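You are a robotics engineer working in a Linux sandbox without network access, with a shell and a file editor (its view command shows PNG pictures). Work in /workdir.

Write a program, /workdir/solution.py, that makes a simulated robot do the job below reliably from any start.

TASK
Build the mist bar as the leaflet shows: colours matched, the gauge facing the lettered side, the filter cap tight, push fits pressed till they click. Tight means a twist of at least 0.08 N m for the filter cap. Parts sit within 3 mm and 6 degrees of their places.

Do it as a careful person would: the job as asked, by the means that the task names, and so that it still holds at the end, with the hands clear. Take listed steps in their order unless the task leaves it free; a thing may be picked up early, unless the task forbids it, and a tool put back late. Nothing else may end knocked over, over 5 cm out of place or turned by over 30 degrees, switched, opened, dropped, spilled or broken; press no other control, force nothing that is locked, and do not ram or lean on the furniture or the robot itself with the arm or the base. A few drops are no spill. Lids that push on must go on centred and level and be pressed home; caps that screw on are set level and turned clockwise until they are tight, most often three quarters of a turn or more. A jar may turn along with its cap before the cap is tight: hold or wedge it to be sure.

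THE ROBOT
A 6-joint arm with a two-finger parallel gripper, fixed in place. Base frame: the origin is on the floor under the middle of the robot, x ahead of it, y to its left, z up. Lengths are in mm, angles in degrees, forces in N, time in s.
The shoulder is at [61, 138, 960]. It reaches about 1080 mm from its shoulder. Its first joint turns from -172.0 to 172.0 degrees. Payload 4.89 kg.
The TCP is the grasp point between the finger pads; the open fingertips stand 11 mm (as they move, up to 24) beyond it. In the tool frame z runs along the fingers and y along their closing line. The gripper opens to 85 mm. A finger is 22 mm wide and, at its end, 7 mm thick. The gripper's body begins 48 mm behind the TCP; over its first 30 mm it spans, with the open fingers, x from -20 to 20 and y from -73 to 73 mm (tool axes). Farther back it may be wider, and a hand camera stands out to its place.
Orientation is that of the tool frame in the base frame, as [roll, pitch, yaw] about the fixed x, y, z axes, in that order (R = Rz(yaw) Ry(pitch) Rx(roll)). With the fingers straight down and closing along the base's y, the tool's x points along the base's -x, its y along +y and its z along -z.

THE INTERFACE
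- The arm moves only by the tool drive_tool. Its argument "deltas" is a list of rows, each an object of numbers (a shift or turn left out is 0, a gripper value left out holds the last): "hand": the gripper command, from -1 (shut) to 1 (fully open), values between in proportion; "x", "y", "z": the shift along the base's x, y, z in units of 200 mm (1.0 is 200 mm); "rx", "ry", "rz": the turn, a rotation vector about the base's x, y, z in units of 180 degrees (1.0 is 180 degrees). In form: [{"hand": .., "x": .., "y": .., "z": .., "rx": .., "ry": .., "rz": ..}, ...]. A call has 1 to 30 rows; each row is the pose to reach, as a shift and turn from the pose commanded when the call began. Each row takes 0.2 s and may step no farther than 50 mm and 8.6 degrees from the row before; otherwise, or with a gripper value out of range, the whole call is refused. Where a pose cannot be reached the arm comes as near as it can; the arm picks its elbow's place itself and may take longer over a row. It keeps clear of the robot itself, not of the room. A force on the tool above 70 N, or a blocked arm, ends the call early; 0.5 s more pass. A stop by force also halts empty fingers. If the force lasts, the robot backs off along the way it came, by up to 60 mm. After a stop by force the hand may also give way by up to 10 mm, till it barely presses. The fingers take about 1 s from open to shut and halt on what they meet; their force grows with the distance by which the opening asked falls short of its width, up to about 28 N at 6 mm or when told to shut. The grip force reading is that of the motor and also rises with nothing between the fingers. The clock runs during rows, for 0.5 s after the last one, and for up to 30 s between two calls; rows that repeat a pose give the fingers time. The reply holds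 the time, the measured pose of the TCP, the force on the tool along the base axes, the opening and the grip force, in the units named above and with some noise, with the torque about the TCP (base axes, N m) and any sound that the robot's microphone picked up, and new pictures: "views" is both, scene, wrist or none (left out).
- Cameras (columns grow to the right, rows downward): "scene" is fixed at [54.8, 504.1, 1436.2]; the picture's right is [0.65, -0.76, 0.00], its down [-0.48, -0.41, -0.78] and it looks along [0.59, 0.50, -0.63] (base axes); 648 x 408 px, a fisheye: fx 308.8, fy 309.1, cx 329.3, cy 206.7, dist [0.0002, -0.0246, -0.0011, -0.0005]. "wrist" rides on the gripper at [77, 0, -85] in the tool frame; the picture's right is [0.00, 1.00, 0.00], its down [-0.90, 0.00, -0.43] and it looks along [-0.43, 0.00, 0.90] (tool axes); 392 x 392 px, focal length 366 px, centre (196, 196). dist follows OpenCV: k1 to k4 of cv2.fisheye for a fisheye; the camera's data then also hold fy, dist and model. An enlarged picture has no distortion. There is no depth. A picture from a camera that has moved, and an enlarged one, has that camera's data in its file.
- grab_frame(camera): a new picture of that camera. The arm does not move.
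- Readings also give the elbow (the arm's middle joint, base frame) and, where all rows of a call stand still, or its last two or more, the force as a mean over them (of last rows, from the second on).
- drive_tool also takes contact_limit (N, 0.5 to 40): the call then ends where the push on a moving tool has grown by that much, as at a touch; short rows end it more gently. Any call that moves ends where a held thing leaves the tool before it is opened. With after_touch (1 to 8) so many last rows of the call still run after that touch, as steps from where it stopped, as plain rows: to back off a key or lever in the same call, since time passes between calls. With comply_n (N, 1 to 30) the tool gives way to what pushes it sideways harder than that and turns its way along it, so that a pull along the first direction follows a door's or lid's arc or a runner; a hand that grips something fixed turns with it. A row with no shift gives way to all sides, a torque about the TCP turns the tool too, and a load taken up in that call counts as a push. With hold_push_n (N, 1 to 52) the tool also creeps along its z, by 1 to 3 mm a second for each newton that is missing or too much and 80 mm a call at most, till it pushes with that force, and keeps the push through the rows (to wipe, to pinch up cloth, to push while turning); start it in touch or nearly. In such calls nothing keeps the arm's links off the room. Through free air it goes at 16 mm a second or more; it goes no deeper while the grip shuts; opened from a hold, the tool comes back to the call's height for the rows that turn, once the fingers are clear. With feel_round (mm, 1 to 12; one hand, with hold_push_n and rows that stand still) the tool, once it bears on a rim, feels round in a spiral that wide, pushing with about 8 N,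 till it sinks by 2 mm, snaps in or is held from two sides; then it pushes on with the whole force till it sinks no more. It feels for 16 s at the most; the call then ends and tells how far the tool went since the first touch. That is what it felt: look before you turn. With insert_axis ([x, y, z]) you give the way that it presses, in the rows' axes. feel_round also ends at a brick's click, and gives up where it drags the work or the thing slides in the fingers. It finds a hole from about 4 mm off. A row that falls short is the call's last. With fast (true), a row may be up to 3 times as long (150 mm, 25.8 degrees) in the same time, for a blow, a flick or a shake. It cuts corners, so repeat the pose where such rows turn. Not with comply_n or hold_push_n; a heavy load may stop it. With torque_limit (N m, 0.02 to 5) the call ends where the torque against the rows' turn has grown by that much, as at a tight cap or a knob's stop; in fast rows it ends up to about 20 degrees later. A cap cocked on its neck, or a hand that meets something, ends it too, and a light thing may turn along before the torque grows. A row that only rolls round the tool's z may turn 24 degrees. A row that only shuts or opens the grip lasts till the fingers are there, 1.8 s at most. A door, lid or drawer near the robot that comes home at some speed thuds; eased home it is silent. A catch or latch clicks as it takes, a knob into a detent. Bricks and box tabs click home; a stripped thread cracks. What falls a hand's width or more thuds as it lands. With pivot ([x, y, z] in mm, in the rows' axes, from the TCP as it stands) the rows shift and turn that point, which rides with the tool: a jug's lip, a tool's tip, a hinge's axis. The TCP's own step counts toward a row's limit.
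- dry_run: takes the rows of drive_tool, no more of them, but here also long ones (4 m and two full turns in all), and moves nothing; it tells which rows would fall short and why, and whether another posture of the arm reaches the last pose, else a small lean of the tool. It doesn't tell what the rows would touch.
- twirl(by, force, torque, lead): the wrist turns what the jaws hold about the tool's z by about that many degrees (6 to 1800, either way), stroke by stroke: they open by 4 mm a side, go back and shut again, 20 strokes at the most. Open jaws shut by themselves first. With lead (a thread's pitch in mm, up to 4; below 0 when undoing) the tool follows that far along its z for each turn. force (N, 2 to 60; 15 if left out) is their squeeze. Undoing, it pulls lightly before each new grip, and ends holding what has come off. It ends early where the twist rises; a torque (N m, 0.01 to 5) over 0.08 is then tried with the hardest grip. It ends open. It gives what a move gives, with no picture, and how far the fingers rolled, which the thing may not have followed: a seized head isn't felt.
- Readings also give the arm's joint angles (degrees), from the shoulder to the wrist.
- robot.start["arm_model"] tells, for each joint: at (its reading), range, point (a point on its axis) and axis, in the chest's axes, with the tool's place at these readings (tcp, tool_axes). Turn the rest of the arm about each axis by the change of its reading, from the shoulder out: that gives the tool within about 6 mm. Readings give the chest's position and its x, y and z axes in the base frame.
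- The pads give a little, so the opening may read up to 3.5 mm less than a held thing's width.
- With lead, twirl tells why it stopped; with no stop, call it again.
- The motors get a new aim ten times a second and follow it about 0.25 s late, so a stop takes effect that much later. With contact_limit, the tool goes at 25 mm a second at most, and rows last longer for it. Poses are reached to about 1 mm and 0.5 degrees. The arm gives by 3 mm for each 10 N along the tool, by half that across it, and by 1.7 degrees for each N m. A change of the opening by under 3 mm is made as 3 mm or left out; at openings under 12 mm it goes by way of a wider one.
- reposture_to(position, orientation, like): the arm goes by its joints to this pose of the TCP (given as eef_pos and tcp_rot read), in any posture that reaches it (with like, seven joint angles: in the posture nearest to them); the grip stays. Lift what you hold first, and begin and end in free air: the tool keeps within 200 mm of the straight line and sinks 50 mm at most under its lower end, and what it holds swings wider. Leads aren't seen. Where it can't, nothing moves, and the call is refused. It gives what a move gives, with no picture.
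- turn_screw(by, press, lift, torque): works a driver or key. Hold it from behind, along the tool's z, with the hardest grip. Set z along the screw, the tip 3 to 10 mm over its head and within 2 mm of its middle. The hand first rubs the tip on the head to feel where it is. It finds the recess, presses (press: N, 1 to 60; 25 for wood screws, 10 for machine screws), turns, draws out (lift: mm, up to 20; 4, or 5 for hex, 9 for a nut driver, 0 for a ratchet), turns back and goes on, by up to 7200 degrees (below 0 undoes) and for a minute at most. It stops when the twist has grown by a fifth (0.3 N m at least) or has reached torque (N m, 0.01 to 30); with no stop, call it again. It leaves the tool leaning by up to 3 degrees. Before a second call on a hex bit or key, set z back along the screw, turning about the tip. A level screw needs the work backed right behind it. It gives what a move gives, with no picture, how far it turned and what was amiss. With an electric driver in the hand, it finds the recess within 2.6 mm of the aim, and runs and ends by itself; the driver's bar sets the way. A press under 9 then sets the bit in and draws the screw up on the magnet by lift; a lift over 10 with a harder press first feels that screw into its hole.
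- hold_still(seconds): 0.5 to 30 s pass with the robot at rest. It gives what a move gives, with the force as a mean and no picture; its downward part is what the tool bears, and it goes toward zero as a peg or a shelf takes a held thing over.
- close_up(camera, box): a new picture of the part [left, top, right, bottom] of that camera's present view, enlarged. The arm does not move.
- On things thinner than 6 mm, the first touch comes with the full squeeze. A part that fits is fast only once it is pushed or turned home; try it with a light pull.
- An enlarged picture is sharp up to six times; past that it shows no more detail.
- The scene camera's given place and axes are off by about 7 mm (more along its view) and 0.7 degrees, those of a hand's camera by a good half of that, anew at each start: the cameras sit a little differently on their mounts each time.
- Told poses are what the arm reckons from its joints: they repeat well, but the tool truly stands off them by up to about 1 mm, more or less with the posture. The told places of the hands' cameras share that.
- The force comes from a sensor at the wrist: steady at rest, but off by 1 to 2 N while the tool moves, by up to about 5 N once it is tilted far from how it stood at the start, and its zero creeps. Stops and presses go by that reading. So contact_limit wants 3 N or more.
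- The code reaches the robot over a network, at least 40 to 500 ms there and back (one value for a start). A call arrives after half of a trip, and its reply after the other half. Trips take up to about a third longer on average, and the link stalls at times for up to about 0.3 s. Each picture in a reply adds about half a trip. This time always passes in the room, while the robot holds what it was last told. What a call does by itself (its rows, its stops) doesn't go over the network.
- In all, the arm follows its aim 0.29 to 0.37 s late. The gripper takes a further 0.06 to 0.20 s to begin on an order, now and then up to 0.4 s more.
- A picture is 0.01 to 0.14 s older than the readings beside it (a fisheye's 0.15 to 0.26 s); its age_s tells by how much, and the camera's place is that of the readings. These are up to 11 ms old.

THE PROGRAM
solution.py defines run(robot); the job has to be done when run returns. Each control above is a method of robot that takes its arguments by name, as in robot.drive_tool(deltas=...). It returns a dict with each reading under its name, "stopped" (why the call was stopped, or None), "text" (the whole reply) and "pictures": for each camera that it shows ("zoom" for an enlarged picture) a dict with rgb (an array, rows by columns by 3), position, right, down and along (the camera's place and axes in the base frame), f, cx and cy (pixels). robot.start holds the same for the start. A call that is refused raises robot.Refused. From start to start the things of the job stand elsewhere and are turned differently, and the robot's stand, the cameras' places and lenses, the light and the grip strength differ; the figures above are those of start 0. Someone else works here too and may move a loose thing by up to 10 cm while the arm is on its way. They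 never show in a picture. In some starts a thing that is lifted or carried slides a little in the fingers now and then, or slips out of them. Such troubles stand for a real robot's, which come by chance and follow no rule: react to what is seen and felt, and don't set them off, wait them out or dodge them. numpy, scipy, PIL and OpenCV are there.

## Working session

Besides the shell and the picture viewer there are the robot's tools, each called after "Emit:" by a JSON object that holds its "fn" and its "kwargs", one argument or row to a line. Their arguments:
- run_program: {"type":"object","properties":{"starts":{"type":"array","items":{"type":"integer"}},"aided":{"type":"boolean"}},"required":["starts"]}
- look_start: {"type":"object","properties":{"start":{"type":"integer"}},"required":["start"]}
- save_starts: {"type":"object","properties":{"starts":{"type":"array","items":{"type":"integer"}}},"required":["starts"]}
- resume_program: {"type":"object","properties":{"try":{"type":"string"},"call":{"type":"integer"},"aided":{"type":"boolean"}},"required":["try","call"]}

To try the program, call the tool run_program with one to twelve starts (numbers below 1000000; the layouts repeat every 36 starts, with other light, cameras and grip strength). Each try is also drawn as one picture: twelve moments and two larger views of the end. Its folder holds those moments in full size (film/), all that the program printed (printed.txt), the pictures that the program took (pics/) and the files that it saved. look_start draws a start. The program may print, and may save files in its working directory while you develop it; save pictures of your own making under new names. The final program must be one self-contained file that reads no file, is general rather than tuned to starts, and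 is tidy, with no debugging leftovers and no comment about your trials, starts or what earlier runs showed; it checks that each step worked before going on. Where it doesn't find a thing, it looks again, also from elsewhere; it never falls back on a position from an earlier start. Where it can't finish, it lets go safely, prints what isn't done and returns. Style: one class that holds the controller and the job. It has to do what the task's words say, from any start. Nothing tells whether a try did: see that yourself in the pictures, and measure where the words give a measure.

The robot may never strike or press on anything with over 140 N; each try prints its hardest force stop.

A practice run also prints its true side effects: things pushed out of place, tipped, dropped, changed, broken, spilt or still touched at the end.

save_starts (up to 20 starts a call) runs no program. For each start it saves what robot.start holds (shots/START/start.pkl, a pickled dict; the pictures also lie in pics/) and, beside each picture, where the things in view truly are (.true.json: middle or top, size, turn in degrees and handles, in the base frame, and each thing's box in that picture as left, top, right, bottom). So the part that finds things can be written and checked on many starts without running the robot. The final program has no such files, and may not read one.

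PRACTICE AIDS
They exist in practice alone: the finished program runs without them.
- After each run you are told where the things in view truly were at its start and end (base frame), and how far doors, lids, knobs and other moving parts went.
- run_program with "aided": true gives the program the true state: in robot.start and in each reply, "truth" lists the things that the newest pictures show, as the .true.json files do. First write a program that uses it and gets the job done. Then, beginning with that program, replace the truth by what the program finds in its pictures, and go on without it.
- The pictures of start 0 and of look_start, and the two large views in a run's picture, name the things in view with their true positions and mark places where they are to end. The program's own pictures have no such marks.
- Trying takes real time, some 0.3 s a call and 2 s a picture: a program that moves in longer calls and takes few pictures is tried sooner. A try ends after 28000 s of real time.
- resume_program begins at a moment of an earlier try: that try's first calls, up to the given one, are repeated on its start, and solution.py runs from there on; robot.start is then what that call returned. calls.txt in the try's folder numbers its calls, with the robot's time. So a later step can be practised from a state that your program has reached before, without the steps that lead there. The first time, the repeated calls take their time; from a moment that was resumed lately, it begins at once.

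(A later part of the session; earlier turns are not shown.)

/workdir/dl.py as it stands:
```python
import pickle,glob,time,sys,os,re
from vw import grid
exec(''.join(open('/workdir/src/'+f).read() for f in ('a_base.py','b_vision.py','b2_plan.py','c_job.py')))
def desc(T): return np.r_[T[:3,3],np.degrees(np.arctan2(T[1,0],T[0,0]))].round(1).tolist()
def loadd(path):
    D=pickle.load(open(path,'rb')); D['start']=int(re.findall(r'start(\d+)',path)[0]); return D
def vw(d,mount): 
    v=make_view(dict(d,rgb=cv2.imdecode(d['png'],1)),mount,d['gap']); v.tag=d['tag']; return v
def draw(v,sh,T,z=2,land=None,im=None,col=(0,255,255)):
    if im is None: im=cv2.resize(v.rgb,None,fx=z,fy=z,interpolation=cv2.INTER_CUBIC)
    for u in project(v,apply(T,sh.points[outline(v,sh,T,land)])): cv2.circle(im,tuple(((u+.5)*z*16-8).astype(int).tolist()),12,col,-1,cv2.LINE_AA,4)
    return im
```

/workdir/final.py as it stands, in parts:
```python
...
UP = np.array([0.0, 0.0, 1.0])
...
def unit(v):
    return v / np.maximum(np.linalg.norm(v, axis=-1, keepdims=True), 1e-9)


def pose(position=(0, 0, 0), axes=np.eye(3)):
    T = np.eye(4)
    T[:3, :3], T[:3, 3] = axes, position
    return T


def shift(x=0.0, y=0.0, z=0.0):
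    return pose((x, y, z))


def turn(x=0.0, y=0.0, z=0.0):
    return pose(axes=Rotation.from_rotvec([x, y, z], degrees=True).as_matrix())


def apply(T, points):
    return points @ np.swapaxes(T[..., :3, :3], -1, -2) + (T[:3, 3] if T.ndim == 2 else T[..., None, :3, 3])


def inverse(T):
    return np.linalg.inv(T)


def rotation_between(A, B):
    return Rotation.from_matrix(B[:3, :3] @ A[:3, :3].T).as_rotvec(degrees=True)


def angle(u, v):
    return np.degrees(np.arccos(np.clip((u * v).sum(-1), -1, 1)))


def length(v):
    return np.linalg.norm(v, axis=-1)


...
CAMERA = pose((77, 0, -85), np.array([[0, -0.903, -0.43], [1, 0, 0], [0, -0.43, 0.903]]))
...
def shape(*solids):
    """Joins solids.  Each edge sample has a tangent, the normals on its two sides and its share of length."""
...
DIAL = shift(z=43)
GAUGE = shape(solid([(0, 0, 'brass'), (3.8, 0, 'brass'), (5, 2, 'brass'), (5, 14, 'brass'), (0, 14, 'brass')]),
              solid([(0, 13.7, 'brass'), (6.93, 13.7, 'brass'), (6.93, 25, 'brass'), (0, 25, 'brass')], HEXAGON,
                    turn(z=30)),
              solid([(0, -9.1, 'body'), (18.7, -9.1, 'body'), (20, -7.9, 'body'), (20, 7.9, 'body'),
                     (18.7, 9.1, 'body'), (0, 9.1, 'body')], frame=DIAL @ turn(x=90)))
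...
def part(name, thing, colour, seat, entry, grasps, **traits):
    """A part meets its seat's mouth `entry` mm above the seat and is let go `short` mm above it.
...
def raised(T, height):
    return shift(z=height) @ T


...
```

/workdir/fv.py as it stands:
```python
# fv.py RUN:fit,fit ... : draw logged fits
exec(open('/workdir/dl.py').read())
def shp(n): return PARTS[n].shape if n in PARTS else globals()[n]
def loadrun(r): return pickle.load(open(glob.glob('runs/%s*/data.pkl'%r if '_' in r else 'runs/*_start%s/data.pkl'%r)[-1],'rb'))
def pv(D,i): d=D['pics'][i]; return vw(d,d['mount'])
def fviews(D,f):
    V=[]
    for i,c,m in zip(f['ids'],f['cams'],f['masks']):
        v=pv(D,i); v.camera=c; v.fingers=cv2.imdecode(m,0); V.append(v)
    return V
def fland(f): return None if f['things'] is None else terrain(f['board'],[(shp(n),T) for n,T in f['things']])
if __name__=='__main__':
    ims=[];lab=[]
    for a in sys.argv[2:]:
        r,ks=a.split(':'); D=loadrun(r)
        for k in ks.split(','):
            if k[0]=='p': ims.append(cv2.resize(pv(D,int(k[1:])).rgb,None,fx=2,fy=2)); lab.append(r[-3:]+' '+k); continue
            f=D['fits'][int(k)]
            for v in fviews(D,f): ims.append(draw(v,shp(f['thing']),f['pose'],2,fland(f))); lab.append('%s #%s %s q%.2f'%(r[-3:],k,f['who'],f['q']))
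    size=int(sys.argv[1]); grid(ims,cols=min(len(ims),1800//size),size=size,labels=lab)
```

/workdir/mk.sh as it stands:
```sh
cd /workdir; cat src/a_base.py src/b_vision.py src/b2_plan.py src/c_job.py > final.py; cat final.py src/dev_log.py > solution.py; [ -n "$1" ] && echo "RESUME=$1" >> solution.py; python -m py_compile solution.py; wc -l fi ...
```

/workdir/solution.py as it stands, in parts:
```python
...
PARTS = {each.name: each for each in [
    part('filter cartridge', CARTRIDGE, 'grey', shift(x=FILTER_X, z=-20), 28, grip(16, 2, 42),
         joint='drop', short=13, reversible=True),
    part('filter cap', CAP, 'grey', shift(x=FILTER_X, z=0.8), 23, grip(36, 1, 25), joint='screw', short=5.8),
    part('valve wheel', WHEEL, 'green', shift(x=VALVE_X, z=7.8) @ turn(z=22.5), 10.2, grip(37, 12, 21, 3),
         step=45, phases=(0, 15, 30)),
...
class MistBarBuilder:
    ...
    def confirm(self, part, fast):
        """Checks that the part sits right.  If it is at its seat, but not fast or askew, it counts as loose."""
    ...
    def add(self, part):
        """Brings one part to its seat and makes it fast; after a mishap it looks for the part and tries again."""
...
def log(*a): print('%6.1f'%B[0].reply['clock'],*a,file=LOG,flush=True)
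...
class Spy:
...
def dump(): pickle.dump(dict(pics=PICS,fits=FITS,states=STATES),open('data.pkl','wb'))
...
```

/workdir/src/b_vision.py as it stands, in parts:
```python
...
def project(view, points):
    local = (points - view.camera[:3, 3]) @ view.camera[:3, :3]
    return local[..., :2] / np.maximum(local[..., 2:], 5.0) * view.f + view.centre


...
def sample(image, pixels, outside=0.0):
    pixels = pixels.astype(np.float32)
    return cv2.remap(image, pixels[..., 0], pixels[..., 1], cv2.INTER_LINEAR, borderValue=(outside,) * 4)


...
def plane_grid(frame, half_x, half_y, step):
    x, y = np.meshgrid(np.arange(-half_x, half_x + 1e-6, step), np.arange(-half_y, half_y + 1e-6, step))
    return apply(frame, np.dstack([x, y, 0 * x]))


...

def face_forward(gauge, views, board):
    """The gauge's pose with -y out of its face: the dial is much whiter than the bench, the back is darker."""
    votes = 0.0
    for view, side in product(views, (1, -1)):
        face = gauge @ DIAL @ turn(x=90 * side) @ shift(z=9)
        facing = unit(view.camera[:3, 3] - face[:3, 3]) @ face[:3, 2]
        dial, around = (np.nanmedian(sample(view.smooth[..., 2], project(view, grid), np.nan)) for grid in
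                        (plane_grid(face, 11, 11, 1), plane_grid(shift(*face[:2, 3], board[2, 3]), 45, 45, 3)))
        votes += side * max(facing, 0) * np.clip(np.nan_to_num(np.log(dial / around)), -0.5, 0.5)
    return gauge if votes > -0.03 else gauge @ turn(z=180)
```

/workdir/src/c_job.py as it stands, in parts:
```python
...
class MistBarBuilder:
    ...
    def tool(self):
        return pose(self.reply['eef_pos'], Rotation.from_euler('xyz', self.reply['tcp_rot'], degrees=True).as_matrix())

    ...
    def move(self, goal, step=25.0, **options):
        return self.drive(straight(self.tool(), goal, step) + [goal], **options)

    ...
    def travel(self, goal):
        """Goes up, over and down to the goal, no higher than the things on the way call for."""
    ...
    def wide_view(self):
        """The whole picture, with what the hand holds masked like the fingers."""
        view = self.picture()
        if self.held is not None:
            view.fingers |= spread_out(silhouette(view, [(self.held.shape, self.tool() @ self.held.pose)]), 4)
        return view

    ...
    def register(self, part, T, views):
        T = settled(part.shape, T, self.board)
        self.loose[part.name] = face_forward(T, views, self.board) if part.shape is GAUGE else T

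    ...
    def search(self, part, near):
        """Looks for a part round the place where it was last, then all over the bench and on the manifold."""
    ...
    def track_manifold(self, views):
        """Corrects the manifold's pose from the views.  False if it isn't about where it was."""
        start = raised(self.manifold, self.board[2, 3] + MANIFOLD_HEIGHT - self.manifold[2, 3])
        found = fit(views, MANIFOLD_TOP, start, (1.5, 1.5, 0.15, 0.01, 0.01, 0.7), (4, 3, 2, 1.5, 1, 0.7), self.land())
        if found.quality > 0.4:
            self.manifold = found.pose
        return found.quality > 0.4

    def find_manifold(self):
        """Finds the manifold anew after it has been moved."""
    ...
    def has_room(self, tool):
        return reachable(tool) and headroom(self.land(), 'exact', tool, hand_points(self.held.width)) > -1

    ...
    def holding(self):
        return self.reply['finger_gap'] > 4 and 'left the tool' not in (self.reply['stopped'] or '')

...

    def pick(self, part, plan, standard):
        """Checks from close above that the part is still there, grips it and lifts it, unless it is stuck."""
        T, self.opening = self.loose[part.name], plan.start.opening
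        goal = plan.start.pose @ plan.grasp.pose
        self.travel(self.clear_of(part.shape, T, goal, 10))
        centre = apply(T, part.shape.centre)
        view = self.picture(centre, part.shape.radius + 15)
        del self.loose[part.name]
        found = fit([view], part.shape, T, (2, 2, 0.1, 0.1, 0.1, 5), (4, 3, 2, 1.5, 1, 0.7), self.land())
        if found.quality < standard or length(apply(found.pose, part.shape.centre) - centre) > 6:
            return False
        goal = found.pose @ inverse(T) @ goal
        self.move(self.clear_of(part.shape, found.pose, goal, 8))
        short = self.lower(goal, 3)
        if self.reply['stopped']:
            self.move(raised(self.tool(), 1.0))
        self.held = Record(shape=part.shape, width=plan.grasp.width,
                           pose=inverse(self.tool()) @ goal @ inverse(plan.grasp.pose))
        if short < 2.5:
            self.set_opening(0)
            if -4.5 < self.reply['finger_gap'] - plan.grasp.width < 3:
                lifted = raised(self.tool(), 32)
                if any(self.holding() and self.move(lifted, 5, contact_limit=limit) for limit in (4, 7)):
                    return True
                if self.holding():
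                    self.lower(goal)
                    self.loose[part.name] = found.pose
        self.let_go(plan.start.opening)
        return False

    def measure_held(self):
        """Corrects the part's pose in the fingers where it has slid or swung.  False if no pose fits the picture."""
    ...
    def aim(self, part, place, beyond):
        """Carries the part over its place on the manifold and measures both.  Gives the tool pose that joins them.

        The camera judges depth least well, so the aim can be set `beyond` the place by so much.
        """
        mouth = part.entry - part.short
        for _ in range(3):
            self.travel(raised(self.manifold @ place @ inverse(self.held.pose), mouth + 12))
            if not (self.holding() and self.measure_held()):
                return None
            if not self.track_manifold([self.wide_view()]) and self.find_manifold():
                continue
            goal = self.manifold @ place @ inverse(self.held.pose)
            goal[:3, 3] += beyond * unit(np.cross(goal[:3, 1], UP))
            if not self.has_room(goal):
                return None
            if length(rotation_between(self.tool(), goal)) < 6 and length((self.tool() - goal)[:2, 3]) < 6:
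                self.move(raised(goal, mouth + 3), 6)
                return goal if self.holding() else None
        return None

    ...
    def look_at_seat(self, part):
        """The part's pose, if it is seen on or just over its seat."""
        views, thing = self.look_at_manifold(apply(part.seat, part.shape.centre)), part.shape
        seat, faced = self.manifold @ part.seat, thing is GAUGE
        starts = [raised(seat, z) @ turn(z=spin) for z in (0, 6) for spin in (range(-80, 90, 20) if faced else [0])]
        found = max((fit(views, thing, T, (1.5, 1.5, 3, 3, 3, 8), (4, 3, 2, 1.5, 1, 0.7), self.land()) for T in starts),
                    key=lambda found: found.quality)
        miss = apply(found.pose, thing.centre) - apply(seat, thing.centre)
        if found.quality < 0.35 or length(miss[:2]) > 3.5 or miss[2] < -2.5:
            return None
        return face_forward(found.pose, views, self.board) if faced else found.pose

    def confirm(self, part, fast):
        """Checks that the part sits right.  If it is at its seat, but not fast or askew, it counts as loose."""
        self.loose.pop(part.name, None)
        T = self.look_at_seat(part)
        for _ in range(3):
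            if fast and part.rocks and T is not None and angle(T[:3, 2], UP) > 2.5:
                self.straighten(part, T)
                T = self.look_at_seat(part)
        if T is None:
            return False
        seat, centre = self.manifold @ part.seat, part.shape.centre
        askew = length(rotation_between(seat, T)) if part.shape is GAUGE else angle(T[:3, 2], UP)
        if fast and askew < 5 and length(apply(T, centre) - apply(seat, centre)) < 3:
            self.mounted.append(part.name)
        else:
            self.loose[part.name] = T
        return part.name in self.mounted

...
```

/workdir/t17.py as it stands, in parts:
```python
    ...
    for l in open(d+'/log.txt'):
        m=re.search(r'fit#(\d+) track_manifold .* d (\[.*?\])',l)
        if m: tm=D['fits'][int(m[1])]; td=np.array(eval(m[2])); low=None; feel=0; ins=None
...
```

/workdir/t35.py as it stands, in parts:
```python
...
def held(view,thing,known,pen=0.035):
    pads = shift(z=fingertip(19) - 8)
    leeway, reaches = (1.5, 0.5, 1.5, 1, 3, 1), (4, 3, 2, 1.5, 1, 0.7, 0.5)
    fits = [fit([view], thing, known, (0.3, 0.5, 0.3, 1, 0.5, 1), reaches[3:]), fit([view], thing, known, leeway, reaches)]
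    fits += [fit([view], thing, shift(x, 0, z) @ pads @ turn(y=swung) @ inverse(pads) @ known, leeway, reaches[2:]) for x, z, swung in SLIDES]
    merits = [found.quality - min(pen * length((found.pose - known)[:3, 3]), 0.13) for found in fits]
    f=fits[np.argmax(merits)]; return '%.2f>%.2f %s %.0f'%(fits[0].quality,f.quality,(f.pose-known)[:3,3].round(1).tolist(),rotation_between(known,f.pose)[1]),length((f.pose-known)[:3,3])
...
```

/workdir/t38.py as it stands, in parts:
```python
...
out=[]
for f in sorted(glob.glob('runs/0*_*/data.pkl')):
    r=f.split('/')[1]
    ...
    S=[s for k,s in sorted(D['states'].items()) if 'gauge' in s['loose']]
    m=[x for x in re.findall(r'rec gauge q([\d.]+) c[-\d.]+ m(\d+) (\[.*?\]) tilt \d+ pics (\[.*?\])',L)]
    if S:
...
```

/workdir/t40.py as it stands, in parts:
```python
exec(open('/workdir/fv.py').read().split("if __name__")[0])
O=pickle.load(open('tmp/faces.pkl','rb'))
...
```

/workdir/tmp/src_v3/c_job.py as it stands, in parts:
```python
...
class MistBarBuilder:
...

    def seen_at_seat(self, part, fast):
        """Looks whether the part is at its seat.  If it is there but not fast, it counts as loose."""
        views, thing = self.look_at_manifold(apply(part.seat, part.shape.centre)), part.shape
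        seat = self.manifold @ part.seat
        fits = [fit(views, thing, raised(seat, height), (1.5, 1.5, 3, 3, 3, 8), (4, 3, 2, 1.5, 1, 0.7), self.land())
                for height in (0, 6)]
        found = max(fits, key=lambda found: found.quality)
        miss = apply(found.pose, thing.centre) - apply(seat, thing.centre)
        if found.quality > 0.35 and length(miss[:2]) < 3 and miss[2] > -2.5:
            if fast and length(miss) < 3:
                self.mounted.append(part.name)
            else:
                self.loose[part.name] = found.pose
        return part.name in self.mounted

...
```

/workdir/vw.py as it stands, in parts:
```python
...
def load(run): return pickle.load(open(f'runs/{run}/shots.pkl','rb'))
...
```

```bash
cd /workdir && python - <<'E'
import re
p='src/b_vision.py'; s=open(p).read()
a=s.index('def face_forward'); 
print(repr(s[a:][-200:]))
new='''def face_forward(gauge, views):
    """The gauge's pose with -y out of its face: the dial shows the needle's dark hub, the back is plain."""
    votes = 0.0
    for view, side in product(views, (1, -1)):
        face = gauge @ DIAL @ turn(x=90 * side) @ shift(z=9)
        facing = unit(view.camera[:3, 3] - face[:3, 3]) @ face[:3, 2]
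        light = 4 * sample(view.tint[..., 2], project(view, plane_grid(face, 9, 9, 0.5)))
        hub = (cv2.GaussianBlur(light, (0, 0), 5) - light)[11:-11, 11:-11].max()
        votes += side * max(facing, 0) * min(hub - 0.22, 0.2)
    return gauge if votes >= 0 else gauge @ turn(z=180)
'''
tail=s[s.index("    return gauge if votes > -0.03 else gauge @ turn(z=180)\n")+len("    return gauge if votes > -0.03 else gauge @ turn(z=180)\n"):]
open(p,'w').write(s[:a]+new+tail)
p='src/c_job.py'; s=open(p).read()
s=s.replace("face_forward(T, views, self.board)","face_forward(T, views)").replace("face_forward(found.pose, views, self.board)","face_forward(found.pose, views)")
old='''        seat, centre = self.manifold @ part.seat, part.shape.centre
        askew = length(rotation_between(seat, T)) if part.shape is GAUGE else angle(T[:3, 2], UP)
        if fast and askew < 5 and length(apply(T, centre) - apply(seat, centre)) < 3:
'''
assert old in s
s=s.replace(old,"        if fast and self.sits_right(part, T):\n")
old='''    def pick(self, part, plan, standard):
        """Checks from close above that the part is still there, grips it and lifts it, unless it is stuck."""
'''
assert old in s
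s=s.replace(old,'''    def sits_right(self, part, T):
        seat, centre = self.manifold @ part.seat, part.shape.centre
        askew = length(rotation_between(seat, T)) if part.shape is GAUGE else angle(T[:3, 2], UP)
        return askew < 5 and length(apply(T, centre) - apply(seat, centre)) < 3

    def pick(self, part, plan, standard):
        """Checks from close above that the part is still there, grips it and lifts it, unless it is stuck.

        A part that sits right is only tried with a light pull.
        """
''')
old='''                lifted = raised(self.tool(), 32)
                if any(self.holding() and self.move(lifted, 5, contact_limit=limit) for limit in (4, 7)):
'''
assert old in s
s=s.replace(old,'''                lifted, pulls = raised(self.tool(), 32), (4, 7) if self.sits_right(part, T) else (4, 7, 11, 15)
                if any(self.holding() and self.move(lifted, 5, contact_limit=pull) for pull in pulls):
''')
open(p,'w').write(s)
E
sh mk.sh; cat > t41.py <<'E'
# run the new face_forward on all logged gauge views
exec(open('/workdir/fv.py').read().split("if __name__")[0])
import collections
R=collections.Counter()
for f in sorted(glob.glob('runs/0*_*/data.pkl')):
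    r=f.split('/')[1]
    if r[:3] not in ('019','020','021','025','028','029','030'): continue
    D=pickle.load(open(f,'rb')); L=open(f.replace('data.pkl','log.txt')).read(); best={}
    for k,F in enumerate(D['fits']):
        if F['thing']=='gauge' and F['q']>.5 and F['who']=='seen_at_seat':
            key=tuple(F['ids'])
            if key not in best or F['q']>best[key]['q']: best[key]=F
    items=[('seat',fviews(D,F),F['pose']) for F in best.values()]
    S=[s for k,s in sorted(D['states'].items()) if 'gauge' in s['loose']]
    if S:
        T=S[0]['loose']['gauge']
        for q,mer,c,p in re.findall(r'rec gauge q([\d.]+) c[-\d.]+ m(\d+) (\[.*?\]) tilt \d+ pics (\[.*?\])',L):
            if float(q)>0.5 and length(np.array(eval(c))-apply(T,GAUGE.centre))<4: items.append(('rec',[pv(D,i) for i in eval(p)],T))
    for who,V,T in items:
        a=face_forward(T,V); b=face_forward(T@turn(z=180),V)
        same=np.allclose(a,b,atol=1e-6); keep=np.allclose(a,T)
        R[who,same,keep,round(-a[2,1])]+=1
        if not(same and keep): print(r,who,same,keep,'face z',round(-a[2,1],2))
print(R)
E
python t41.py | cut -c1-250
```

```text
't(*face[:2, 3], board[2, 3]), 45, 45, 3)))\n        votes += side * max(facing, 0) * np.clip(np.nan_to_num(np.log(dial / around)), -0.5, 0.5)\n    return gauge if votes > -0.03 else gauge @ turn(z=180)\n'
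1547 final.py
020_start241 rec True False face z -1.0
021_start277 rec True False face z -1.0
021_start277 rec True False face z -1.0
030_start3049 seat True False face z 0.0
030_start3049 seat True False face z 0.0
030_start3049 seat True False face z 0.0
030_start3049 seat True False face z 0.0
030_start3049 seat True False face z 0.0
030_start3049 seat True False face z 0.0
030_start3049 seat True False face z 0.0
030_start3049 rec True False face z -1.0
Counter({('rec', True, True, -1): 67, ('seat', True, True, 0): 58, ('seat', True, False, 0): 7, ('rec', True, False, -1): 4})
```

```bash
cd /workdir && python - <<'E'
import pickle,json,glob
print(json.load(open(glob.glob('runs/030_start3049/pics/*wrist*.json')[0])))
E
sed -n 375,384p runs/030_start3049/calls.txt | cut -c1-150; sh mk.sh; cat >> solution.py <<'E'
def run(robot):
    b=B[0]=MistBarBuilder(Spy(robot))
    D=pickle.load(open('/workdir/runs/030_start3049/data.pkl','rb'))
    f=[p['f'] for p in D['pics']][0]
    b.robot.start=dict(robot.start,pictures={'wrist':dict(f=f,cx=196,cy=196,rgb=np.zeros((392,392,3)))})
    vars(b).update(D['states'][377]); b.robot.n=377
    try:
        print(b.confirm(PARTS['gauge'],True)); print(b.add(PARTS['gauge']))
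    except Exception: traceback.print_exc()
    log('end'); dump()
E
```

```text
{'position': [458.5, 113.0, 1321.5], 'right': [-0.2713, 0.9625, -0.0025], 'down': [0.901, 0.2549, 0.3511], 'along': [0.3386, 0.0931, -0.9363], 'f': 366.2, 'cx': 196.0, 'cy': 196.0, 'age_s': 0.043}
375 998.8 s drive_tool
376 1000.3 s drive_tool
377 1002.3 s drive_tool
378 1006.2 s drive_tool
379 1006.4 s close_up
380 1013.2 s drive_tool
381 1015.4 s drive_tool
382 1015.5 s close_up
383 1027.0 s drive_tool
384 1033.3 s drive_tool
1547 final.py
```

Emit:
{"fn": "resume_program", "kwargs": {
  "try": "030_start3049",
  "call": 377
}}

```text
start 3049: the program ran to its end; ended at 1128 s after 58 calls; force stops 0; side effects: none; picture: runs/031_start3049/film.png
truly, at the start (base frame, mm): mist bar manifold middle [591.0, 426.0, 760.0], turned -45.0 degrees; filter cartridge middle [515.0, 239.0, 742.0], turned 112.0 degrees; riser pipe middle [730.0, 205.0, 739.0], turned -126.0 degrees; mist nozzle middle [549.0, 207.0, 729.0], turned 85.0 degrees; riser pipe middle [773.0, 210.0, 763.0], turned -45.0 degrees; mist nozzle middle [779.0, 342.0, 741.0], turned -51.0 degrees; riser pipe middle [815.0, 168.0, 769.0], turned -45.0 degrees; mist nozzle middle [765.0, 412.0, 741.0], turned 174.0 degrees; filter cap middle [398.0, 381.0, 741.0], turned -21.0 degrees; valve wheel middle [729.0, 501.0, 743.0], turned -90.0 degrees; pressure gauge middle [354.0, 409.0, 729.0], turned 52.0 degrees
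truly, at the end (base frame, mm): mist bar manifold middle [592.0, 425.0, 760.0], turned -45.0 degrees; riser pipe middle [578.0, 438.0, 782.0], turned -14.0 degrees; mist nozzle middle [578.0, 438.0, 811.0], turned -112.0 degrees; riser pipe middle [613.0, 403.0, 788.0], turned -38.0 degrees; mist nozzle middle [613.0, 403.0, 823.0], turned -103.0 degrees; riser pipe middle [649.0, 368.0, 794.0], turned -41.0 degrees; mist nozzle middle [649.0, 368.0, 835.0], turned -136.0 degrees; filter cap middle [507.0, 509.0, 786.0], turned -4.0 degrees; valve wheel middle [542.0, 474.0, 789.0], turned -135.0 degrees; pressure gauge middle [684.0, 333.0, 788.0], turned -44.0 degrees; mist bar board middle [603.0, 429.0, 732.0], turned -45.0 degrees
False
True
```

```bash
cd /workdir && grep -v -E 'nudge|seen_at_seat' runs/031_start3049/log.txt | sed 's/the force on the tool changed by as much as was asked; the commanded pose now lies on the row.s line, as far along as the tool got/TOUCH/' | cut -c1-170 | head -50
```

```text
1015.5   fit#0 track_manifold MANIFOLD_TOP q0.62 shown 650 d [0.2, -0.4, -0.2] rot [-0.0, 0.0, 0.1]
1015.5 [382] look_at_seat gauge lean 0.4
1015.5 [382] confirm gauge False
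1015.5 [382] plan gauge tilt 0>0 w18 cost1.4/5.8 open 34,34 final
1023.5   fit#19 pick gauge q0.83 shown 146 d [0.3, 0.2, -0.0] rot [-0.0, 0.0, -0.2]
1027.7 [386] lower (0.2, 'F', [0.6, 0.3, -0.1], 'gap', 33.9)
1029.4     call 388 drive_tool stopped in row 2: TOUCH F [-2.2, -1.3, -0.1] gap 18.0
1030.5     call 389 drive_tool stopped in row 3: TOUCH F [-0.7, 1.3, -0.1] gap 18.0
1031.7     call 390 drive_tool stopped in row 3: TOUCH F [-1.0, -1.3, -0.1] gap 18.0
1033.0     call 391 drive_tool stopped in row 4: TOUCH F [2.4, -2.2, -11.5] gap 18.0
1035.6 [392] lower (0.3, 'F', [2.1, -2.0, -9.7], 'gap', 18.0)
1039.7 [394] pick gauge False
1051.9   fit#20 track_manifold MANIFOLD_TOP q0.63 shown 639 d [0.3, -0.2, 0.0] rot [-0.0, -0.0, 0.1]
1051.9 [399] look_at_seat gauge lean 0.3
1051.9 [399] confirm gauge False
1051.9 [399] plan gauge tilt 0>0 w18 cost1.4/5.8 open 34,34 final
1063.2   fit#39 pick gauge q0.83 shown 146 d [-0.1, -0.1, -0.0] rot [-0.0, 0.0, 0.4]
1067.3 [403] lower (0.3, 'F', [0.5, -0.5, 0.2], 'gap', 34.5)
1069.1     call 405 drive_tool stopped in row 2: TOUCH F [0.4, -0.2, 0.2] gap 18.0
1070.2     call 406 drive_tool heard: pop|stopped in row 3: TOUCH F [-0.3, 0.0, 0.6] gap 18.0
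1073.7 [407] pick gauge True
1084.7   fit#40 measure_held gauge q0.81 shown 93 d [0.8, 0.2, 0.7] rot [-0.2, 0.2, 0.3]
1084.7 [410] measure_held (np.True_, '#40', 'q0 0.81', 'best', [6], [np.float64(0.83)], 'tip', [1.0, 0.3, 0.9], 'rot', [-0.1, 0.4, 0.3])
1084.7   fit#41 track_manifold MANIFOLD_TOP q0.77 shown 152 d [0.1, -0.5, -0.1] rot [0.0, 0.0, -0.2]
1084.7 [411] has_room True
1088.2     call 414 drive_tool stopped in row 4: TOUCH F [0.4, 1.4, -0.1] gap 18.0
1089.8 [414] lower (7.9, 'F', [-0.3, 1.4, 0.3], 'gap', 18.0)
1101.9 [423] ease_in 0.4
1104.6     call 426 drive_tool heard: snap F [-0.7, -0.3, 19.2] gap 18.0
1106.0 [426] ease_in 4.5
1108.7 [428] insert gauge True
1108.7 [428] fit_in gauge True
1112.0 [430] carry gauge (True, 'left at', [124.1, 0.3, 17.0])
1112.0 [430] carry gauge (True, array([684.31898045, 331.62080775, 786.04768771]))
1127.7   fit#42 track_manifold MANIFOLD_TOP q0.64 shown 647 d [-0.5, 0.2, 0.0] rot [-0.0, 0.0, 0.1]
1127.7 [435] look_at_seat gauge lean 0.3
1127.7 [435] confirm gauge True
1127.7 [435] add gauge True
1127.7 end
```

```bash
cd /workdir && sed -i 's/(4, 7, 11, 15)/(4, 7, 12, 18)/' src/c_job.py && sh mk.sh && awk '$1>=600 && $1<=745' runs/030_start3042/log.txt | sed 's/the force on the tool changed by as much as was asked; the commanded pose now lies on the row.s line, as far along as the tool got/TOUCH/' | cut -c1-190 | head -90
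```

```text
1547 final.py
 603.7 [184] pick red riser True
 610.6   fit#24 measure_held red riser q0.65 shown 138 d [-0.2, 0.4, 0.3] rot [0.0, -0.2, 0.1]
 610.6 [186] measure_held (np.True_, '#24', 'q0 0.65', 'best', [2], [np.float64(0.72)], 'tip', [-0.7, 0.4, 1.1], 'rot', [0.1, -0.2, 0.0])
 610.6   fit#25 track_manifold MANIFOLD_TOP q0.86 shown 433 d [-0.9, -0.3, -0.2] rot [0.0, -0.0, -0.1]
 610.6 [187] has_room True
 614.5     call 190 drive_tool stopped in row 3: TOUCH F [-1.1, 2.4, -0.9] gap 14.8
 615.8 [190] lower (13.6, 'F', [-1.1, 1.0, 0.6], 'gap', 14.8)
 617.2 [191] nudge ('z', [608.0, 538.6, 810.9], 'F', [-0.5, 0.2, 4.3])
 618.8 [192] nudge ('z', [608.0, 538.4, 810.9], 'F', [-0.8, -0.7, 8.3])
 618.8 [192] ease_in 13.5
 618.8     call 193 drive_tool [47.5, 54.6, 0.0, 86.6, 170.8, 135.2, 53.0]|elbow: [289.0, 260.1, 1205.9]|joints allow a turn about the tool's z of: [120.0, -220.0]|the tool went since the fi
 636.9 [194] nudge ('z', [603.1, 537.2, 801.9], 'F', [-0.8, 0.6, 4.3])
 638.3 [195] nudge ('z', [603.0, 537.3, 801.8], 'F', [-0.5, 0.4, 7.7])
 639.7 [196] nudge ('z', [603.0, 537.4, 801.6], 'F', [-0.8, -0.2, 11.6])
 641.1 [197] nudge ('z', [603.0, 537.7, 801.5], 'F', [-0.6, -0.3, 15.3])
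 642.5 [198] nudge ('z', [603.0, 537.9, 801.2], 'F', [-0.6, -1.2, 19.8])
 642.5 [198] ease_in 3.8
 643.8 [199] nudge ('z', [603.1, 538.0, 801.0], 'F', [-1.1, -1.7, 21.7])
 645.2 [200] nudge ('z', [602.8, 537.6, 799.8], 'F', [0.8, 0.1, 23.9])
 646.6 [201] nudge ('z', [602.7, 537.6, 798.0], 'F', [-1.5, -0.3, 25.3])
 648.0 [202] nudge ('z', [603.3, 538.1, 797.0], 'F', [-1.1, -2.0, 26.2])
 649.4 [203] nudge ('z', [602.9, 537.7, 795.7], 'F', [0.5, 0.2, 27.4])
 650.8 [204] nudge ('z', [603.1, 538.0, 794.6], 'F', [0.8, -0.7, 29.3])
 652.2 [205] nudge ('z', [603.2, 537.7, 793.4], 'F', [0.5, 0.2, 31.0])
 653.6 [206] nudge ('z', [603.3, 537.6, 792.7], 'F', [0.9, 0.1, 32.1])
 655.0 [207] nudge ('z', [603.5, 537.9, 792.4], 'F', [1.4, -1.5, 32.6])
 655.0 [207] ease_in 0.0
 656.4 [208] nudge ('z', [603.8, 537.6, 792.7], 'F', [1.7, 2.6, 14.8])
 657.8 [209] nudge ('z', [604.0, 537.8, 792.9], 'F', [2.2, 1.5, 6.9])
 659.1 [210] nudge ('z', [604.1, 537.7, 793.0], 'F', [2.7, 1.9, 2.6])
 659.1 [210] insert red riser False
 663.1   fit#26 measure_held red riser q0.28 shown 137 d [-0.2, 0.6, -0.2] rot [0.5, -0.1, -0.6]
 663.1 [213] measure_held (np.False_, '#26', 'q0 0.28', 'best', [], np.float64(0.34), 'tip', [0.0, 0.0, 0.0], 'rot', [0.0, 0.0, 0.0])
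 663.1 [213] fit_in red riser False
 669.8     call 215 drive_tool stopped in row 9: TOUCH F [1.4, 0.4, -0.6] gap 14.8
 672.4     call 216 drive_tool stopped in row 2: TOUCH F [1.2, 0.2, -1.0] gap 14.8
 673.6 [216] lower (16.4, 'F', [1.2, -1.2, 0.5], 'gap', 14.8)
 673.6 [216] set_aside [528.3, 538.3, 763.7, 180.0, -35.1, -149.9]
 676.6 [218] carry red riser (False, 'left at', [-13.0, 113.6, -28.2])
 676.6 [218] carry red riser (False, array([514.54046542, 530.91274571, 740.89605199]))
 693.8   rec red riser q0.77 c0.74 m926 [525.1, 536.6, 738.6] tilt 89 pics [62, 63]
 693.8   rec red nozzle q0.23 c0.47 m200 [526.1, 536.4, 742.1] tilt 133 pics [62, 63]
 693.8 [225] search red riser True
 693.8 [225] plan red riser tilt 37>52 w15 cost2.9/9.7 open 31,31 final
 707.8   fit#27 pick red riser q0.85 shown 169 d [0.1, 0.3, -0.0] rot [0.0, -0.0, -0.1]
 711.4 [229] lower (0.3, 'F', [1.6, -1.6, 0.8], 'gap', 31.2)
 715.5 [231] pick red riser True
 721.6   fit#28 measure_held red riser q0.57 shown 136 d [0.0, 1.0, 0.6] rot [0.6, -0.3, -0.7]
 721.6 [233] measure_held (np.True_, '#28', 'q0 0.57', 'best', [1], [np.float64(0.73)], 'tip', [-0.7, 0.6, 1.8], 'rot', [0.6, -0.4, -0.7])
 721.6   fit#29 track_manifold MANIFOLD_TOP q0.85 shown 427 d [-0.2, -0.2, -0.2] rot [0.0, -0.0, -0.1]
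 721.6 [234] has_room True
 725.6     call 237 drive_tool stopped in row 3: TOUCH F [-0.1, 1.7, -0.2] gap 14.8
 727.0 [237] lower (13.1, 'F', [0.1, -0.2, 0.7], 'gap', 14.8)
 728.4 [238] nudge ('z', [608.1, 538.0, 810.0], 'F', [-0.6, -0.7, 4.2])
 729.8 [239] nudge ('z', [608.0, 538.0, 810.0], 'F', [-1.0, -1.0, 7.7])
 731.1 [240] nudge ('z', [607.9, 538.1, 809.9], 'F', [-1.7, -1.3, 11.3])
 731.1 [240] ease_in 12.9
 731.1     call 241 drive_tool 6.0, 169.6, 133.6, 53.2]|elbow: [293.0, 257.8, 1205.1]|joints allow a turn about the tool's z of: [120.0, -220.0]|the tool went since the first touch: [1.7, -1
 739.8 [241] ease_in -1.4
 739.8 [241] ease_in 3.6
 739.8 [241] insert red riser True
 739.8 [241] fit_in red riser True
 743.4 [243] carry red riser (True, 'left at', [-25.3, -1.8, 9.7])
 743.4 [243] carry red riser (True, array([630.41605819, 530.49303403, 778.83736338]))
```

```bash
cd /workdir && grep -E 'call (193|241) ' runs/030_start3042/log.txt | cut -c150-600; python fv.py 440 030_start3042:24,25,26,28,29 | tail -2
```

```text
120.0, -220.0]|the tool went since the first touch: [-4.8, -1.1, -8.8]|chest position: [-0.1, 0.2, 960.1]|chest axes: [[1.0, 0.0, 0.0], [0.0, 1.0, 0.0], [0.0, 0.0, 1.0]]|stopped in row 2: it sank and bears again, or is held from two sides; the commanded pose is now the measured one F [0.3, 2.6, -0.7] gap 14.8
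tool went since the first touch: [1.7, -1.8, -14.4]|chest position: [-0.1, 0.3, 960.1]|chest axes: [[1.0, 0.0, 0.0], [0.0, 1.0, -0.0001], [0.0, 0.0001, 1.0]]|heard: snap|stopped in row 2: it sank and bears again, or is held from two sides; the commanded pose is now the measured one F [0.5, 3.5, -1.6] gap 14.8
```

View /workdir/tmp/a.png

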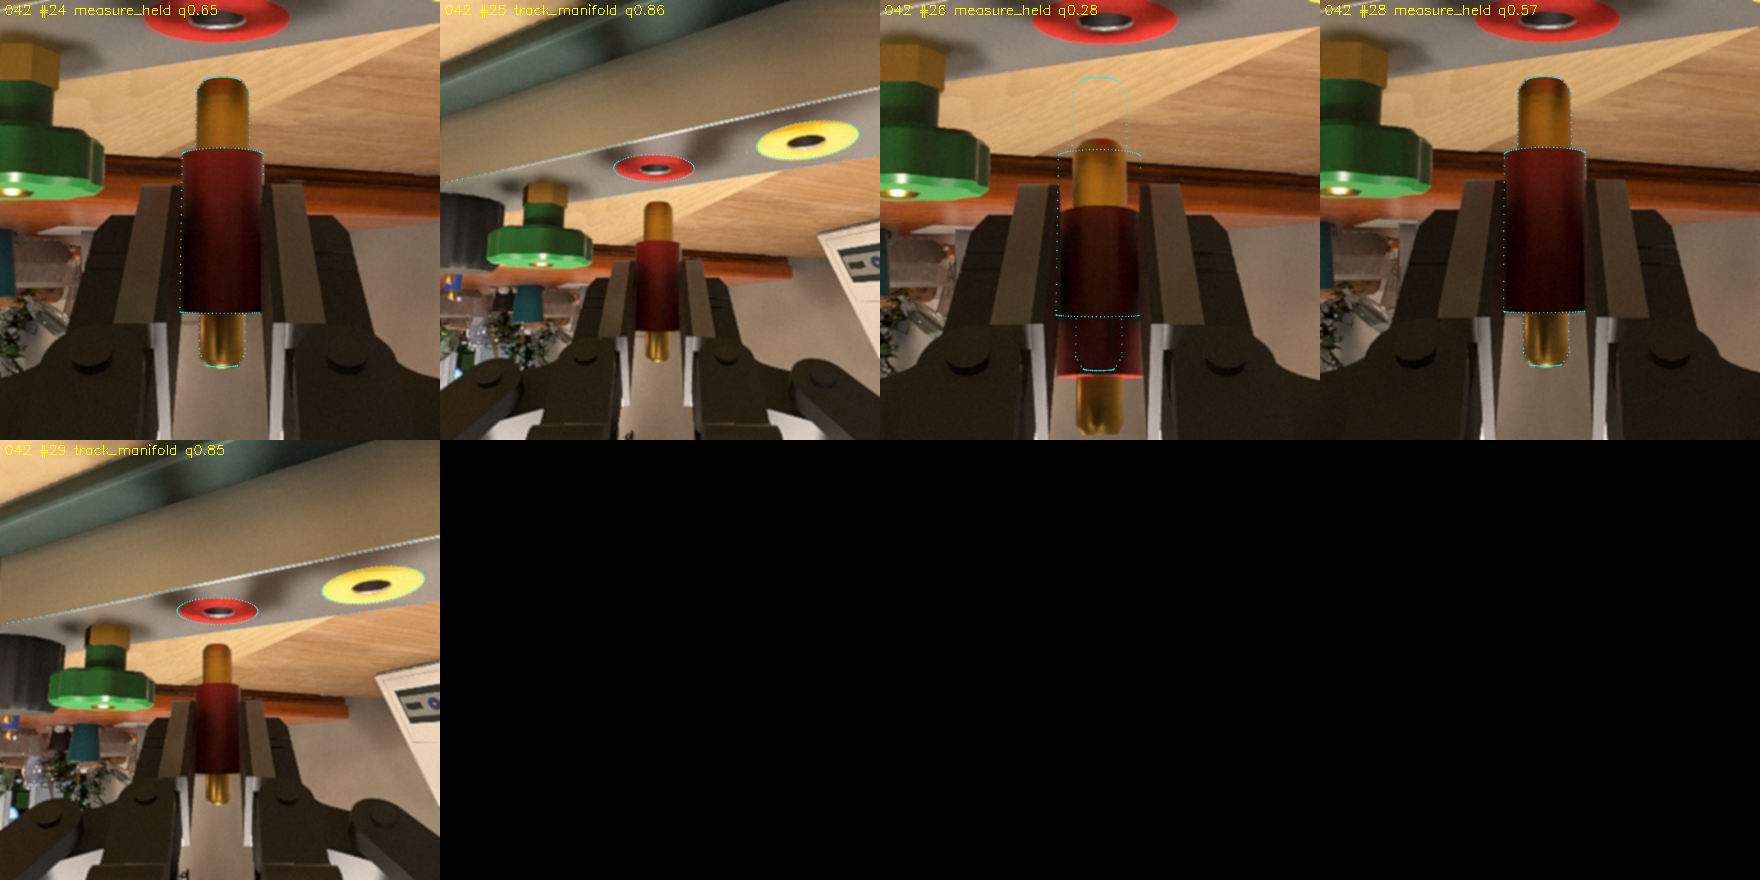

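```bash
cd /workdir && cat > t42.py <<'E'
# residual at click (manifold frame) vs corrections at aim time, along the camera's horizontal view direction
exec(open('/workdir/fv.py').read().split("if __name__")[0])
rows=[]
for f in sorted(glob.glob('runs/0*_*/log.txt')):
    r=f.split('/')[1]
    if r[:3] not in sys.argv[1:]: continue
    D=pickle.load(open(f.replace('log.txt','data.pkl'),'rb')); held=trk=None; feel=False; n=0
    for l in open(f):
        if '] plan ' in l: n=0; feel=False
        m=re.search(r'fit#(\d+) measure_held',l)
        if m: held=D['fits'][int(m[1])]; trk=None; n+=1
        m=re.search(r'fit#(\d+) track_manifold',l)
        if m and held is not None and trk is None: trk=D['fits'][int(m[1])]
        if 'went since' in l: feel=True
        m=re.search(r"\] carry (.*?) \(True, 'left at', (\[.*?\])",l)
        if m and trk is not None and n==1 and PARTS[m[1]].joint=='push':
            P=PARTS[m[1]]; res=np.array(eval(m[2]))-apply(P.seat,P.shape.centre)
            if abs(res[2])>6 or length(res[:2])>8: continue
            M=trk['pose']; cam=trk['cams'][0]; seat=apply(M,P.seat[:3,3]+[0,0,P.entry]); sight=unit(seat-cam[:3,3]); h=unit(sight*[1,1,0]); s=np.cross(UP,h)
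            res=M[:3,:3]@res; dm=apply(M,P.seat[:3,3])-apply(trk['start'],P.seat[:3,3])
            tool=cam@inverse(D['pics'][trk['ids'][0]]['mount'])@inverse(CAMERA)
            dh=tool[:3,:3]@(held['pose']-held['start'])[:3,3]
            rows.append((np.degrees(np.arcsin(-sight[2])),res@h,dm@h,dh@h,res@s,dm@s,dh@s,feel,['wheel','riser','nozzle','gauge'].index(m[1].split()[-1]),dh[2]))
R=np.array(rows,float); print(len(R))
np.set_printoptions(precision=2,suppress=True)
for lo,hi in((0,18),(18,26),(26,40),(40,90)):
    r=R[(R[:,0]>=lo)&(R[:,0]<hi)]
    if len(r)<4: continue
    A=np.c_[np.ones(len(r)),r[:,2:4]]; c=np.linalg.lstsq(A,r[:,1],rcond=None)[0]
    B=np.c_[np.ones(len(r)),r[:,5:7]]; d=np.linalg.lstsq(B,r[:,4],rcond=None)[0]
    print('elev',lo,hi,'n',len(r),'feel',int(r[:,7].sum()),'mean',r[:,1:7].mean(0),'sd',r[:,1:7].std(0),'\n    depth coef',c,'sd after',(r[:,1]-A@c).std().round(2),'side coef',d)
print(R[R[:,7]>0])
E
python t42.py 025 028 030 | cut -c1-220
```

```text
253
elev 0 18 n 36 feel 10 mean [ 0.5  -0.23  0.46 -0.16  0.   -0.1 ] sd [0.89 0.44 0.76 0.57 0.32 0.53] 
    depth coef [ 0.07 -0.47  0.68] sd after 0.67 side coef [-0.14 -0.29  0.19]
elev 18 26 n 51 feel 14 mean [ 0.54 -0.36  0.5  -0.24  0.13 -0.05] sd [0.64 0.62 0.53 0.51 0.59 0.57] 
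    depth coef [ 0.29 -0.22  0.36] sd after 0.6 side coef [-0.17 -0.53  0.03]
elev 26 40 n 26 feel 0 mean [ 0.33 -0.09  0.52 -0.12  0.01 -0.2 ] sd [0.41 0.49 0.57 0.3  0.37 0.9 ] 
    depth coef [ 0.17 -0.4   0.23] sd after 0.3 side coef [-0.12 -0.2  -0.02]
elev 40 90 n 140 feel 7 mean [ 0.06  0.03 -0.01 -0.05  0.04 -0.01] sd [0.46 0.41 0.65 0.32 0.41 0.48] 
    depth coef [ 0.07 -0.08  0.14] sd after 0.45 side coef [-0.05 -0.16  0.07]
[[22.8   0.18 -0.56  0.77 -0.08  0.2   1.1   1.    2.    0.65]
 [80.05 -0.61  0.01  0.12 -0.01  0.11 -1.51  1.    2.   -0.52]
 [21.84  0.27 -0.03 -0.49 -0.75 -0.15  0.33  1.    2.   -0.47]
 [21.69  1.84 -0.58  0.33 -0.7   0.01 -0.36  1.    2.    1.62]
 [22.04 -0.95 -0.56 -0.07 -0.64  0.24 -0.15  1.    2.    1.03]
 [22.55  0.28 -0.64  0.85 -0.54 -0.82 -0.99  1.    2.    0.58]
 [10.4   0.5  -0.4  -0.05 -0.78 -0.33 -0.24  1.    2.    0.63]
 [21.4   0.75 -0.8   0.12  0.96 -0.47 -0.67  1.    2.    0.44]
 [22.3  -0.38 -0.61 -0.15 -0.52 -0.14 -0.54  1.    2.    0.41]
 [16.39 -0.54 -0.38  0.05 -0.33  0.06 -0.43  1.    2.    0.28]
 [16.1   0.79 -0.86  0.29  0.1  -0.17 -0.06  1.    2.    0.74]
 [22.38 -0.29  0.23  0.29 -0.96 -0.1   0.09  1.    2.    0.61]
 [ 3.45  1.94 -0.08  0.17  1.12 -0.26  0.53  1.    2.    0.21]
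 [14.75 -0.11 -0.05  0.04 -0.28  0.16 -0.14  1.    2.   -0.35]
 [20.73  0.99 -0.13  1.02  0.51  0.23  0.28  1.    2.    0.41]
 [76.49 -3.42  0.09  0.11 -0.44  0.21  0.57  1.    2.   -1.03]
 [19.79 -0.34 -0.29  0.43 -0.29  0.14  0.33  1.    2.    0.36]
 [88.05  0.89 -0.01  0.37  1.8  -0.17  0.15  1.    2.   -0.08]
 [21.17  2.05 -0.53  0.   -1.29  0.64  0.38  1.    2.   -0.06]
 [69.51 -0.65 -0.56 -0.33  0.91 -0.74 -0.18  1.    2.   -0.13]
 [ 4.34 -0.87  0.3   0.02 -0.64 -0.98 -1.05  1.    2.   -0.18]
 [ 3.5   0.37  0.46  1.04 -0.73  0.14 -0.7   1.    2.    0.67]
 [ 3.73 -1.02  0.44 -1.12 -0.35  0.13 -0.5   1.    2.    0.18]
 [53.08 -0.19  0.43 -2.72  0.4  -0.08 -0.42  1.    3.    0.21]
 [21.86 -0.56  1.31  0.56 -2.37  2.17  0.19  1.    2.    0.93]
 [85.93  0.15  0.37 -1.09 -1.11  0.76 -0.47  1.    2.   -0.96]
 [ 2.81  2.38 -0.52  1.43 -1.68  0.35  0.6   1.    2.    0.55]
 [19.21  1.73 -0.13  1.84  0.57 -0.25  0.59  1.    1.   -0.53]
 [23.18  2.21 -1.26  1.29 -0.34 -0.08  1.04  1.    3.    0.29]
 [ 1.44  3.62 -0.32  2.4  -2.21  0.04 -0.93  1.    2.    1.05]
 [63.2   1.7   0.43  3.27  0.33 -0.03 -0.1   1.    3.   -3.  ]]
```

```bash
cd /workdir && python - <<'E'
p='src/c_job.py'; s=open(p).read()
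old=s[s.index('        The camera judges depth least well'):s.index("            if not self.has_room(goal):\n                return None")]
new='''        The camera judges depth least well: it is only partly believed, and the aim can be set `beyond` the place.
        """
        mouth = part.entry - part.short
        for _ in range(3):
            expected = self.manifold @ place @ inverse(self.held.pose)
            self.travel(raised(expected, mouth + 12))
            if not (self.holding() and self.measure_held()):
                return None
            if not self.track_manifold([self.wide_view()]) and self.find_manifold():
                continue
            goal, foot = self.manifold @ place @ inverse(self.held.pose), self.held.pose[:3, 3]
            sight = unit(goal[:3, :3] @ (foot - CAMERA[:3, 3]))
            doubt = 0.6 * np.clip((apply(goal, foot) - apply(expected, foot)) @ sight, -2, 2)
            goal[:3, 3] += beyond * unit(np.cross(goal[:3, 1], UP)) - doubt * sight
'''
s=s.replace(old,new); open(p,'w').write(s)
E
sh mk.sh; awk 'length>120' final.py; cp final.py tmp/final_v9.py
```

```text
1550 final.py
```

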